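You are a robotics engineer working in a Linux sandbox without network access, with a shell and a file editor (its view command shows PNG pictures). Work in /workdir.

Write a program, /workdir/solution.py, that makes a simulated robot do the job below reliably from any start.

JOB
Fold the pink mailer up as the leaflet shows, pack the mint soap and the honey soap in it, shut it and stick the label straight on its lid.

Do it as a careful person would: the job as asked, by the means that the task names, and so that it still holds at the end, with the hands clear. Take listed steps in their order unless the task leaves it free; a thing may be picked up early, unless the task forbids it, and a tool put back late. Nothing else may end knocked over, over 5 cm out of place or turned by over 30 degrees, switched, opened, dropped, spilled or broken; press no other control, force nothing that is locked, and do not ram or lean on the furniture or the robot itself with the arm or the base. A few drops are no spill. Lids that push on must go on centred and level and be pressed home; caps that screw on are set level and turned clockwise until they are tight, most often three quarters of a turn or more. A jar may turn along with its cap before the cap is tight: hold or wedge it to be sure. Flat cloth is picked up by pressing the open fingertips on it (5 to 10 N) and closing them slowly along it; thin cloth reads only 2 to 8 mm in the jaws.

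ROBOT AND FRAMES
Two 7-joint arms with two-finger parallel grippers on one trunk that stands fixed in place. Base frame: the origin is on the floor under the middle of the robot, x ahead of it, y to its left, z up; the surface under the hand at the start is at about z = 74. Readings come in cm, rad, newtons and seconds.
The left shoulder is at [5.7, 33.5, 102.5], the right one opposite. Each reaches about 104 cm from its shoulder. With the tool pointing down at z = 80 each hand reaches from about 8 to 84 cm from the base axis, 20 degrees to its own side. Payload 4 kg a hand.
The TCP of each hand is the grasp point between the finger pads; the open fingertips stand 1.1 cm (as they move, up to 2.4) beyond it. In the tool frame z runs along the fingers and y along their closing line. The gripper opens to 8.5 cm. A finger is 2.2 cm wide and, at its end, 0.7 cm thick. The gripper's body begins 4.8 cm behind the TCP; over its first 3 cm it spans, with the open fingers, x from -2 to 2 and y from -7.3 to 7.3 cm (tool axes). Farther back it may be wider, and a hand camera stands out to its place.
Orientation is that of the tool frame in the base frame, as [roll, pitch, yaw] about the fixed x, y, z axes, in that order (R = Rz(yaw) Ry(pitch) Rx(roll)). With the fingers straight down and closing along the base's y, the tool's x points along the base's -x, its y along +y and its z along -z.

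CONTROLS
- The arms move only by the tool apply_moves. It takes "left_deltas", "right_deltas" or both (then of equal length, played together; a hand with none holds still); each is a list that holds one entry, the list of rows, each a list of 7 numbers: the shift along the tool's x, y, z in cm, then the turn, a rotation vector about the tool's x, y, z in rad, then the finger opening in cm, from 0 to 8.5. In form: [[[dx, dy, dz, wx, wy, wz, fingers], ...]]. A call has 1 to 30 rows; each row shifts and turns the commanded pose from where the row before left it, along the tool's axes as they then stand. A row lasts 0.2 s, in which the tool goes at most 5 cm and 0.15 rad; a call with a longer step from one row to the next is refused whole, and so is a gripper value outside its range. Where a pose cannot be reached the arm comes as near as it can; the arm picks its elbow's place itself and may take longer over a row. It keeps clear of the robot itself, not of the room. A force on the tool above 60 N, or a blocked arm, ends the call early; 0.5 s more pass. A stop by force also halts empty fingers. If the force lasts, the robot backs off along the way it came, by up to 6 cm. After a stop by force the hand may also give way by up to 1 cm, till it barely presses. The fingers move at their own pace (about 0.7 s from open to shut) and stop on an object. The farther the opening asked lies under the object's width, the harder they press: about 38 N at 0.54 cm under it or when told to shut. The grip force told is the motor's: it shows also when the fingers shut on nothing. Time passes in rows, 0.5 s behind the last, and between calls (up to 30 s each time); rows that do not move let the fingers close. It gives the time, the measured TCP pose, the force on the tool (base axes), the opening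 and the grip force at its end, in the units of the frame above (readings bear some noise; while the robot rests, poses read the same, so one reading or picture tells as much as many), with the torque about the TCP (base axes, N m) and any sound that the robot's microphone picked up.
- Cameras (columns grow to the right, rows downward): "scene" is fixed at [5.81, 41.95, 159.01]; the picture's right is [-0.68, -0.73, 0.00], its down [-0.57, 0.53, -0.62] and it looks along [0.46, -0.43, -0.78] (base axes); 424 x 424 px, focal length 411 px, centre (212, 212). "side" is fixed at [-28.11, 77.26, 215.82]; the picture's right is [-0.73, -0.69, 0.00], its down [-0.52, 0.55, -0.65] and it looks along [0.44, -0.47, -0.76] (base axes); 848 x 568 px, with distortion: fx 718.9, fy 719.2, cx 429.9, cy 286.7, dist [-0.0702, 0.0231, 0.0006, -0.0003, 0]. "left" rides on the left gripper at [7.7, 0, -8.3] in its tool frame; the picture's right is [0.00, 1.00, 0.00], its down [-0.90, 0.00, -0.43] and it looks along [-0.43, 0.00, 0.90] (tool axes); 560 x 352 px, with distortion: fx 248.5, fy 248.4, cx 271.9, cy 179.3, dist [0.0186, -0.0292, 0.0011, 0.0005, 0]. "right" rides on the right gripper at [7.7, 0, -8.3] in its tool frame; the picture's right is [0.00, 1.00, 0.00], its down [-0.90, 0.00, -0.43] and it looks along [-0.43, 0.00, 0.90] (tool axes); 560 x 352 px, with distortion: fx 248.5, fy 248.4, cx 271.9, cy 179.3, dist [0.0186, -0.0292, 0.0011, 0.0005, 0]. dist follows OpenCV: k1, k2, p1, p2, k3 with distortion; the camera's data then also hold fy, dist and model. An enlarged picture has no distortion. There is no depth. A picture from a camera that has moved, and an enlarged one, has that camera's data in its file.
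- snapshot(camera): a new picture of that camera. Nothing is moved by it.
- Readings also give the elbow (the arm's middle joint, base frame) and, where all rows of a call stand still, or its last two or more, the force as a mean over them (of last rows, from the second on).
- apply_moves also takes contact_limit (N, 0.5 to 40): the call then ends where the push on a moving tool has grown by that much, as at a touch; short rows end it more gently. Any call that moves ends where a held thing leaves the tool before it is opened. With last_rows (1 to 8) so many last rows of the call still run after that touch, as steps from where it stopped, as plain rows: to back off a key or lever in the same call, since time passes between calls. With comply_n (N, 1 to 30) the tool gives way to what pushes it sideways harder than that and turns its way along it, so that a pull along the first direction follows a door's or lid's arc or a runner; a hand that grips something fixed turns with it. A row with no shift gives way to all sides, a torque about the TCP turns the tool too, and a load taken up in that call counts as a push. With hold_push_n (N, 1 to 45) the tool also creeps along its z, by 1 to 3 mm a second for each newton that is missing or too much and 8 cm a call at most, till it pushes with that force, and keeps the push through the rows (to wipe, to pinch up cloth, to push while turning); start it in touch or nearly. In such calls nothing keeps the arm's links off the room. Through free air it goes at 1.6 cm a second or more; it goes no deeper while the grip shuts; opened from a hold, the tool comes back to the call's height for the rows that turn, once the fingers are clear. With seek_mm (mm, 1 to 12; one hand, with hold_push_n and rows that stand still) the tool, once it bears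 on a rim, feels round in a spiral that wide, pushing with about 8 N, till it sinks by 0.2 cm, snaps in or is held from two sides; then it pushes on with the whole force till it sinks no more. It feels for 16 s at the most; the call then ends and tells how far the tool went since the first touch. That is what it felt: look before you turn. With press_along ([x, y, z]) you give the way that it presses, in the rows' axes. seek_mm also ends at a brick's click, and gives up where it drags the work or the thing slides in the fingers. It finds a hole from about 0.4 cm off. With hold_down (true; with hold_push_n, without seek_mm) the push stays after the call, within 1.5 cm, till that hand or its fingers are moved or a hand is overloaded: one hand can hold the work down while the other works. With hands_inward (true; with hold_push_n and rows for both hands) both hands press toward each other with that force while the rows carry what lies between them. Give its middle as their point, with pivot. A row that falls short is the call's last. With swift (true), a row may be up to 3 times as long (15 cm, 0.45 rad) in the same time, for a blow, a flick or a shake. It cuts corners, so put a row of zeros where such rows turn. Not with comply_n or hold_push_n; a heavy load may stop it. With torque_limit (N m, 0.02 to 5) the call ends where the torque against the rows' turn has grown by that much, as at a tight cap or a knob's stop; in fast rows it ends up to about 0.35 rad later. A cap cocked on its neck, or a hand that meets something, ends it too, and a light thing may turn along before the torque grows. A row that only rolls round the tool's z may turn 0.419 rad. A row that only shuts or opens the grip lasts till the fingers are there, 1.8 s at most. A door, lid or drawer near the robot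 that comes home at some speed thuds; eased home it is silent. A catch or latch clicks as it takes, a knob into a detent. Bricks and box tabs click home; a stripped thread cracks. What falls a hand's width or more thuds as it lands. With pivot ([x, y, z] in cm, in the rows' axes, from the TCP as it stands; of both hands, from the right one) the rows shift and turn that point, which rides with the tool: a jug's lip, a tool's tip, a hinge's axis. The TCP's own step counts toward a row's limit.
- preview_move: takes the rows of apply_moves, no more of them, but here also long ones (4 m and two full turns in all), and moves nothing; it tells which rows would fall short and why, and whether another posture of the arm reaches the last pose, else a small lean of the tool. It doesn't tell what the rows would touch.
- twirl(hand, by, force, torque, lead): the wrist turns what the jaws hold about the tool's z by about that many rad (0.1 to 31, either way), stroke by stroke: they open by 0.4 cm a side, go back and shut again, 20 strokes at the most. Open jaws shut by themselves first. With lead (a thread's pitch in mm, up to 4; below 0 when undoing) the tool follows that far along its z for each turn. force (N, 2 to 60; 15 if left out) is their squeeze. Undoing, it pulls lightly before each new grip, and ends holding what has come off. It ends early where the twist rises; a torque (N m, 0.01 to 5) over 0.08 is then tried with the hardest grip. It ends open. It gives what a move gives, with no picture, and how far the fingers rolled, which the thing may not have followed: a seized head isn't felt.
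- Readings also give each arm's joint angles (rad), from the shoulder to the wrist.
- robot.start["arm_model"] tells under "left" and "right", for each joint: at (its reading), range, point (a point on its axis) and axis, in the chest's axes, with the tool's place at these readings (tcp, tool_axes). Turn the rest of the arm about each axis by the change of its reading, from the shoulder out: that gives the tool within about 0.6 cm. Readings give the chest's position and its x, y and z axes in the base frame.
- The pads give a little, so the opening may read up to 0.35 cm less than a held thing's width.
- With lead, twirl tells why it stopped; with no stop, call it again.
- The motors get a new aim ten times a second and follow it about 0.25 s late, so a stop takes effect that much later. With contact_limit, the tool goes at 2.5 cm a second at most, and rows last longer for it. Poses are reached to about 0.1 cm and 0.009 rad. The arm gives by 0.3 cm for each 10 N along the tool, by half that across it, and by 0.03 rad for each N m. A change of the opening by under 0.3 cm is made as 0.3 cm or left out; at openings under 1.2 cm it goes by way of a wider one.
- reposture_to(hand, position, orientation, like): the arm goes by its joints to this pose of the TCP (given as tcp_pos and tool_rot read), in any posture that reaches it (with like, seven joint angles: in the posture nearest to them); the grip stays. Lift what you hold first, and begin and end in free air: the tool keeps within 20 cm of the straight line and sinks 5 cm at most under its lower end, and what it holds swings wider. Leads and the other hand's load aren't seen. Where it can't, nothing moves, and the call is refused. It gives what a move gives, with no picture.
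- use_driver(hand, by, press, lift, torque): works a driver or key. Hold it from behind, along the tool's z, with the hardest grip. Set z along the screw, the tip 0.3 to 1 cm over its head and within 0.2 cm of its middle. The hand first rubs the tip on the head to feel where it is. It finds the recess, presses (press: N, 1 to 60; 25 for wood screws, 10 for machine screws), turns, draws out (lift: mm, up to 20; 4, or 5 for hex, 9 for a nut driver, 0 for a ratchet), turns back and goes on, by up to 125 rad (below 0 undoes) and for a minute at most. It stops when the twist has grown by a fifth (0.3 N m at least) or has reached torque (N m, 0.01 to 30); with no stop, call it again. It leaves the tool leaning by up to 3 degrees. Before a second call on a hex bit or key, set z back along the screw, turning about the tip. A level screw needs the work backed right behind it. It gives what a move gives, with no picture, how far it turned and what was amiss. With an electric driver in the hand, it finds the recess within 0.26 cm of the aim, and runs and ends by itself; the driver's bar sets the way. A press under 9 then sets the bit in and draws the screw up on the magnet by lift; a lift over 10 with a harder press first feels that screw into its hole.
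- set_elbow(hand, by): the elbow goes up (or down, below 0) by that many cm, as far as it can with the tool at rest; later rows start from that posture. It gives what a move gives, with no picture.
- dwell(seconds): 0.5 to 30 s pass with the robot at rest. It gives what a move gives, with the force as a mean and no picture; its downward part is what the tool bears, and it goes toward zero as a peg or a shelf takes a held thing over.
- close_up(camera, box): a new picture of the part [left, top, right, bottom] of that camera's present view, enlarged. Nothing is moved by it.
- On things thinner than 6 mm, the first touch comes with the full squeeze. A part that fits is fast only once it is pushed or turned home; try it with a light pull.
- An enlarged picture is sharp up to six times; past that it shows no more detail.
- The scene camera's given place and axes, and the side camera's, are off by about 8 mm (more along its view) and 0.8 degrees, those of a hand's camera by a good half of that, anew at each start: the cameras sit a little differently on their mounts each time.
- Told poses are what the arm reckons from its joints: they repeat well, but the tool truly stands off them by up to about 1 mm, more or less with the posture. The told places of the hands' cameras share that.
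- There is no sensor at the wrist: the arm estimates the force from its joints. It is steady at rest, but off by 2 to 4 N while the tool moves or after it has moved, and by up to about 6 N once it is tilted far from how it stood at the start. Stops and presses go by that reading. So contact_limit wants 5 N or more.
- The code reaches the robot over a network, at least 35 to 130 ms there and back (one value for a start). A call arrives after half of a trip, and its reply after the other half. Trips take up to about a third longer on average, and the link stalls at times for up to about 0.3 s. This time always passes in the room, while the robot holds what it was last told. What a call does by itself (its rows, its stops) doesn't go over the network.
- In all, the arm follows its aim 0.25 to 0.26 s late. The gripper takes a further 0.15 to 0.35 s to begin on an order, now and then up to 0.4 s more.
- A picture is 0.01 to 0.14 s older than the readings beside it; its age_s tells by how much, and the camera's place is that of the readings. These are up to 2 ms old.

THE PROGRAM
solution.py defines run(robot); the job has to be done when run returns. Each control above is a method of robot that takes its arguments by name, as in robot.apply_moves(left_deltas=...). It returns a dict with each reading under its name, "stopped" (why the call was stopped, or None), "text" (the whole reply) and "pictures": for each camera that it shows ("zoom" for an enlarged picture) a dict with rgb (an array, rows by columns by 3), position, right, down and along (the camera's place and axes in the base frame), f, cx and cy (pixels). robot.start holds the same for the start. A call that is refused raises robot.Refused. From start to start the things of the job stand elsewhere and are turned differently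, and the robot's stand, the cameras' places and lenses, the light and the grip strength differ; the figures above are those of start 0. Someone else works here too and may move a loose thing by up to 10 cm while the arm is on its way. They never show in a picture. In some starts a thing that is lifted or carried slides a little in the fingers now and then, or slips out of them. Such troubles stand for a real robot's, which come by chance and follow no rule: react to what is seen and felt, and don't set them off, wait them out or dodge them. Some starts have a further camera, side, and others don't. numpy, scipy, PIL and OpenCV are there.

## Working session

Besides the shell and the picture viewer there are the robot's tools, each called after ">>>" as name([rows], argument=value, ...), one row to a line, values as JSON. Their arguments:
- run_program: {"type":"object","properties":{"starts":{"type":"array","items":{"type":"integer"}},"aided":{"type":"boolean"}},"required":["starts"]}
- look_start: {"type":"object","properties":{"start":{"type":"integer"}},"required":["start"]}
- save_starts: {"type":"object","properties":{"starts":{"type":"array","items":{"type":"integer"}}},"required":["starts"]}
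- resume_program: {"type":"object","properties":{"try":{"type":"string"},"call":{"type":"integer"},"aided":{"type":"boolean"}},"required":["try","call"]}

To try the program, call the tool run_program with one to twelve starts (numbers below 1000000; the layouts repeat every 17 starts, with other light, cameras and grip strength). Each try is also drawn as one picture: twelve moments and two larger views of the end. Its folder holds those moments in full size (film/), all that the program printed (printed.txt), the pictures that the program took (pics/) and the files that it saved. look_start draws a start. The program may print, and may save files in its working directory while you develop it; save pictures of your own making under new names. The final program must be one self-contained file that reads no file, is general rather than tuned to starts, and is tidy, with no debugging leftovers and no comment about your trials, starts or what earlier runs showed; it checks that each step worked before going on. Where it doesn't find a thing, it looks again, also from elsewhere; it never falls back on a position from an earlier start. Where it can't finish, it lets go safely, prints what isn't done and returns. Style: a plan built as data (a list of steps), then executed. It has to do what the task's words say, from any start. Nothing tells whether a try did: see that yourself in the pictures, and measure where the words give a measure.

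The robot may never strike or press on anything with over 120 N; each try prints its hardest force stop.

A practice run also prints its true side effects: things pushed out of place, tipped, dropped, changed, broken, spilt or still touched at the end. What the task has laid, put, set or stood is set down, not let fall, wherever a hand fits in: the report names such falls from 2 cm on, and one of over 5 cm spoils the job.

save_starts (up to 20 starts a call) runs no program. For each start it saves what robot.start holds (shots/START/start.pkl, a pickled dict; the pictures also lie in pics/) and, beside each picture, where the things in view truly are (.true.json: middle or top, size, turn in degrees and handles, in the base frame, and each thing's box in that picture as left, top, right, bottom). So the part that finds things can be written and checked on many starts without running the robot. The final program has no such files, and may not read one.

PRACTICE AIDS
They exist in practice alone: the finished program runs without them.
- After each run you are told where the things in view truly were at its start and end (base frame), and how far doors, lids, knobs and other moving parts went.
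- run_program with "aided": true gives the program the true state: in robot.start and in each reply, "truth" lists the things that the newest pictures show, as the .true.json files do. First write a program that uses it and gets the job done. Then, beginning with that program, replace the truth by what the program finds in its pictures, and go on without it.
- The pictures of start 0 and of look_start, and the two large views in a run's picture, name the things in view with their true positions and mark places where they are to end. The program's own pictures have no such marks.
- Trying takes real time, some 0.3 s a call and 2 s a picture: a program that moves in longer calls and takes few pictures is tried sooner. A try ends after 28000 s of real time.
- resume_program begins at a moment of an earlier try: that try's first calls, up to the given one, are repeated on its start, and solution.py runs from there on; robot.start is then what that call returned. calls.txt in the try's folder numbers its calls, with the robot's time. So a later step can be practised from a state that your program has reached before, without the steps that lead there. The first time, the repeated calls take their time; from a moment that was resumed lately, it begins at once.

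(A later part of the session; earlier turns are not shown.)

```bash
cd /workdir && for r in 043 044; do echo "== $r"; cat runs/${r}_start1/solution.py 2>/dev/null | tail -50; cut -c1-200 runs/${r}_start1/printed.txt | tail -22; done; tail -5 runs/044_start1/calls.txt
```

```text
== 043
import sys; sys.path.insert(0,'/workdir/dev')
from job import *
def run(robot):
    j = s = Job(robot); b = j.b
    s.F = b.F = F = Frame(46.8, 2.6, 74, 4)
    t = {t['name']: t for t in robot.snapshot(camera='scene')['truth']}['label']
    L = Frame(*t['centre'], t['yaw'] + 90)
    def lab(tag, G=F, pic=True):
        r = robot.snapshot(camera='scene')
        for t in r['truth']:
            if t['name'] == 'label': print('   ', tag, G.loc(np.array(t['centre'])), t['yaw'] + 90 - G.yaw, t['tilt'], t['size'], t['foot_top_z'], end=' ')
        print('   F', b.force('left'), b.force('right'), b.last['left_grip_width'], b.sounds); b.sounds = []
        if pic:
            q = b.now('left'); b.zoom('left', q[:3] + axes(q)[:, 2] * 2, 7)
    phi = -60; u = np.array([cos(phi), sin(phi)])
    def pick(back, up, g):
        q = L(-2.3, 1.3, up, phi - 90, *(-78 * u), g)
        return mod(q, -axes(q)[:, 2] * back)
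    def pose(z, tilt, g=0, back=0):
        x = 3.5 - math.sqrt(5.75 ** 2 - min(z, 3.8) ** 2)
        q = F(0, 0, 0, phi - 90, *(-78 * u), g)
        R = Rot.from_rotvec(F.M[:, 1] * tilt, degrees=True).as_matrix() @ axes(q)
        return from_tcp(F.pt(x, -0.9, 5.72 + z) - R[:, 2] * (tip_len(g) + back), R, g, q[3])
    b.cmd['left'][6] = 0
    b.move(left=[pose(8, 15), pose(7, 28), pose(4.8, 28)]); lab('over')
    b.move(left=pose(3.8, 28), step=0.5); lab('3.8')
    b.move(left=[pose(3.3, 28), pose(2.8, 28), pose(2.1, 28)], step=0.5); lab('2.1')
    q = F(2.6, -2.6, 5.72, 90, 0, -15, 0)
    b.move(right=[mod(q, [0, -18, 20]), mod(q, UP * 12), mod(q, UP * 1)]); b.move(right=mod(q, -UP * 0.4), step=0.4); lab('pinned')
    b.move(left=pose(2.1, 28, 1.3), rest=2); lab('open')
    b.move(left=pose(2.1, 28, 1.3, 1.5), step=0.5); lab('back1.5')
    b.move(left=pose(2.1, 28, 1.3, 5), step=0.7); lab('back5')
    b.move(right=mod(q, UP * 3)); lab('lifted')
    b.by('left', [0, 10, 10])
    b.move(right=F(-6, -2.2, 14, 0, 0, 0, 8.5), rest=2); b.zoom('right', F.pt(0, -2, 5.7), 9)
    over [ 1.14 -2.29  9.1 ] 2.0 38 [5.8, 7.0, 0.0] [80.8, 85.4]    F [ 0.1 -2.5  0.6] [ 1.1 -1.2  2.5] 0.03 []
   pic | bw 91 fw 89 liw 90 llwg 89 low 90 lwt 89 l 91 riw 91 rlwg 89 row 90 rwt 88 tf 88
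    3.8 [ 1.24 -2.29  8.2 ] 4.0 38 [5.8, 7.0, 0.0] [79.8, 84.6]    F [ 2.  -1.2  0.3] [ 1.2 -1.2  2.5] 0.03 []
   pic | bw 91 fw 89 liw 90 llwg 89 low 90 lwt 89 l 91 riw 91 rlwg 89 row 90 rwt 88 tf 88
    2.1 [ 0.66 -2.05  7.4 ] 6.0 23 [5.8, 7.0, 0.0] [79.7, 83.0]    F [ 3.7 -2.4  0.8] [ 1.  -1.1  2.5] 0.03 []
   pic | bw 91 fw 89 llwg 89 low 90 lwt 89 l 91 riw 91 rlwg 89 row 90 rwt 88 tf 88
    pinned [ 0.56 -2.04  7.2 ] 4.0 37 [5.8, 7.0, 0.0] [79.6, 82.7]    F [ 4.7 -1.4 -1.4] [-1.3 -3.5 11.2] 0.03 []
   pic | bw 91 fw 89 llwg 89 low 90 lwt 89 l 91 riw 91 rlwg 89 row 90 rwt 88 tf 88
    open [ 0.35 -2.13  6.9 ] 3.0 20 [5.8, 7.0, 0.0] [79.6, 82.1]    F [ 1.9 -2.1 -0.4] [-0.2 -2.1  8.9] 1.29 []
   pic | bw 91 fw 89 llwg 89 low 90 lwt 89 l 92 riw 91 rlwg 89 row 90 rwt 88 tf 88
    back1.5 [ 0.25 -2.12  6.9 ] 3.0 16 [5.8, 7.0, 0.0] [79.6, 82.2]    F [ 2.6 -2.9 -0.4] [-0.1 -2.2  9.1] 1.29 []
   pic | bw 91 fw 89 llwg 89 low 90 lwt 89 l 92 riw 91 rlwg 89 row 90 rwt 88 tf 88
    back5 [ 0.05 -2.11  5.8 ] 3.0 2 [5.8, 7.0, 0.0] [79.6, 79.9]    F [ 1.5 -4.8 -0.6] [-0.2 -2.2  9.2] 1.29 []
   pic | bw 91 fw 89 llwg 89 low 90 lwt 89 l 92 riw 91 row 90 rwt 88 tf 88
    lifted [ 0.05 -2.11  5.6 ] 3.0 2 [5.8, 7.0, 0.0] [79.4, 79.8]    F [ 1.4 -3.8 -0.2] [0.9 0.6 1.3] 1.29 []
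   pic | bw 91 fw 89 liw 90 llwg 89 low 90 lwt 89 l 92 riw 91 row 90 rwt 88 tf 88
   pic | bw 91 fw 89 lfe 89 liw 90 llwg 89 low 90 lwt 89 l 92 rfe 89 riw 91 rlwg 89 row 90 rwt 88 tf 88
== 044
import sys; sys.path.insert(0,'/workdir/dev')
from job import *
def run(robot):
    j = s = Job(robot); b = j.b
    s.F = b.F = F = Frame(46.8, 2.6, 74, 4)
    t = {t['name']: t for t in robot.snapshot(camera='scene')['truth']}['label']
    L = Frame(*t['centre'], t['yaw'] + 90)
    def lab(tag, G=F, pic=True):
        r = robot.snapshot(camera='scene')
        for t in r['truth']:
            if t['name'] == 'label': print('   ', tag, G.loc(np.array(t['centre'])), t['yaw'] + 90 - G.yaw, t['tilt'], t['size'], t['foot_top_z'], end=' ')
        print('   F', b.force('left'), b.force('right'), b.last['left_grip_width'], b.sounds); b.sounds = []
        if pic:
            q = b.now('left'); b.zoom('left', q[:3] + axes(q)[:, 2] * 2, 7)
    phi = -60; u = np.array([cos(phi), sin(phi)])
    def pick(back, up, g):
        q = L(-2.3, 1.3, up, phi - 90, *(-78 * u), g)
        return mod(q, -axes(q)[:, 2] * back)
    def pose(z, tilt, g=0, back=0):
        x = 3.5 - math.sqrt(5.75 ** 2 - min(z, 3.8) ** 2)
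        q = F(0, 0, 0, phi - 90, *(-75 * u), g)
        R = Rot.from_rotvec(F.M[:, 1] * tilt, degrees=True).as_matrix() @ axes(q)
        return from_tcp(F.pt(x, -0.9, 5.72 + z) - R[:, 2] * (tip_len(g) + back), R, g, q[3])
    b.cmd['left'][6] = 0
    q = F(2.6, -2.6, 5.72, 180, 0, -10, 0)
    def look(tag):
        lab(tag, pic=False); b.zoom('right', F.pt(0, -1, 5.7), 11)
    b.move(left=[pose(8, 15), pose(7, 28), pose(4.8, 28)])
    b.move(right=[mod(q, [0, -18, 20]), mod(q, [2, 0, 11])], rest=2); look('over')
    b.move(left=[pose(z, 28) for z in (3.8, 3.3, 2.8)], step=0.5); look('2.8')
    b.move(left=[pose(z, 28) for z in (2.1,)], step=0.5); look('2.1')
    b.move(left=[pose(z, 28) for z in (2.8, 3.3, 3.8, 4.8)], step=0.5); look('4.8')
    b.move(left=[pose(z, 28) for z in (6.5,)], step=0.5); look('6.5')
    print(b.state())
    over [ 1.24 -2.29  9.2 ] 5.0 39 [5.8, 7.0, 0.0] [80.6, 85.7]    F [ 1.7 -2.3  0.3] [ 2.6  0.8 -0.2] 0.03 []
   pic | bw 91 fw 89 liw 90 llwg 89 low 90 lwt 89 l 91 rfe 89 riw 91 rlwg 89 row 90 rwt 88 tf 88
    2.8 [ 0.75 -2.16  7.7 ] 5.0 30 [5.8, 7.0, 0.0] [79.7, 83.7]    F [ 2.2 -2.1  1.6] [ 2.6  0.7 -0.2] 0.03 []
   pic | bw 91 fw 89 liw 90 llwg 89 low 90 lwt 89 l 91 rfe 89 riw 91 rlwg 89 row 90 rwt 88 tf 88
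    2.1 [ 0.56 -2.04  7.3 ] 5.0 22 [5.8, 7.0, 0.0] [79.7, 83.0]    F [ 2.4 -1.7  1.3] [ 2.5  0.6 -0.2] 0.03 []
   pic | bw 91 fw 89 liw 90 llwg 89 low 90 lwt 89 l 91 rfe 89 riw 91 rlwg 89 row 90 rwt 88 tf 88
    4.8 [ 1.24 -2.29  9.3 ] 6.0 39 [5.8, 7.0, 0.0] [80.7, 85.8]    F [ 2.  -2.1 -1.6] [ 2.5  0.6 -0.3] 0.03 []
   pic | bw 91 fw 89 liw 90 llwg 89 low 90 lwt 89 l 91 rfe 89 riw 91 rlwg 89 row 90 rwt 88 tf 88
    6.5 [ 1.24 -2.29 10.9 ] 5.0 39 [5.8, 7.0, 0.0] [82.4, 87.4]    F [ 2.1 -1.6 -1.1] [ 2.5  0.7 -0.1] 0.03 []
   pic | bw 91 fw 89 liw 90 llwg 89 low 90 lwt 89 l 91 rfe 89 riw 91 rlwg 89 row 90 rwt 88 tf 88
| bw 91 fw 89 liw 90 llwg 89 low 90 lwt 89 l 91 rfe 89 riw 91 rlwg 89 row 90 rwt 88 tf 88
289 602.0 s snapshot
290 602.0 s close_up
291 604.1 s apply_moves
292 604.2 s snapshot
293 604.2 s close_up
```

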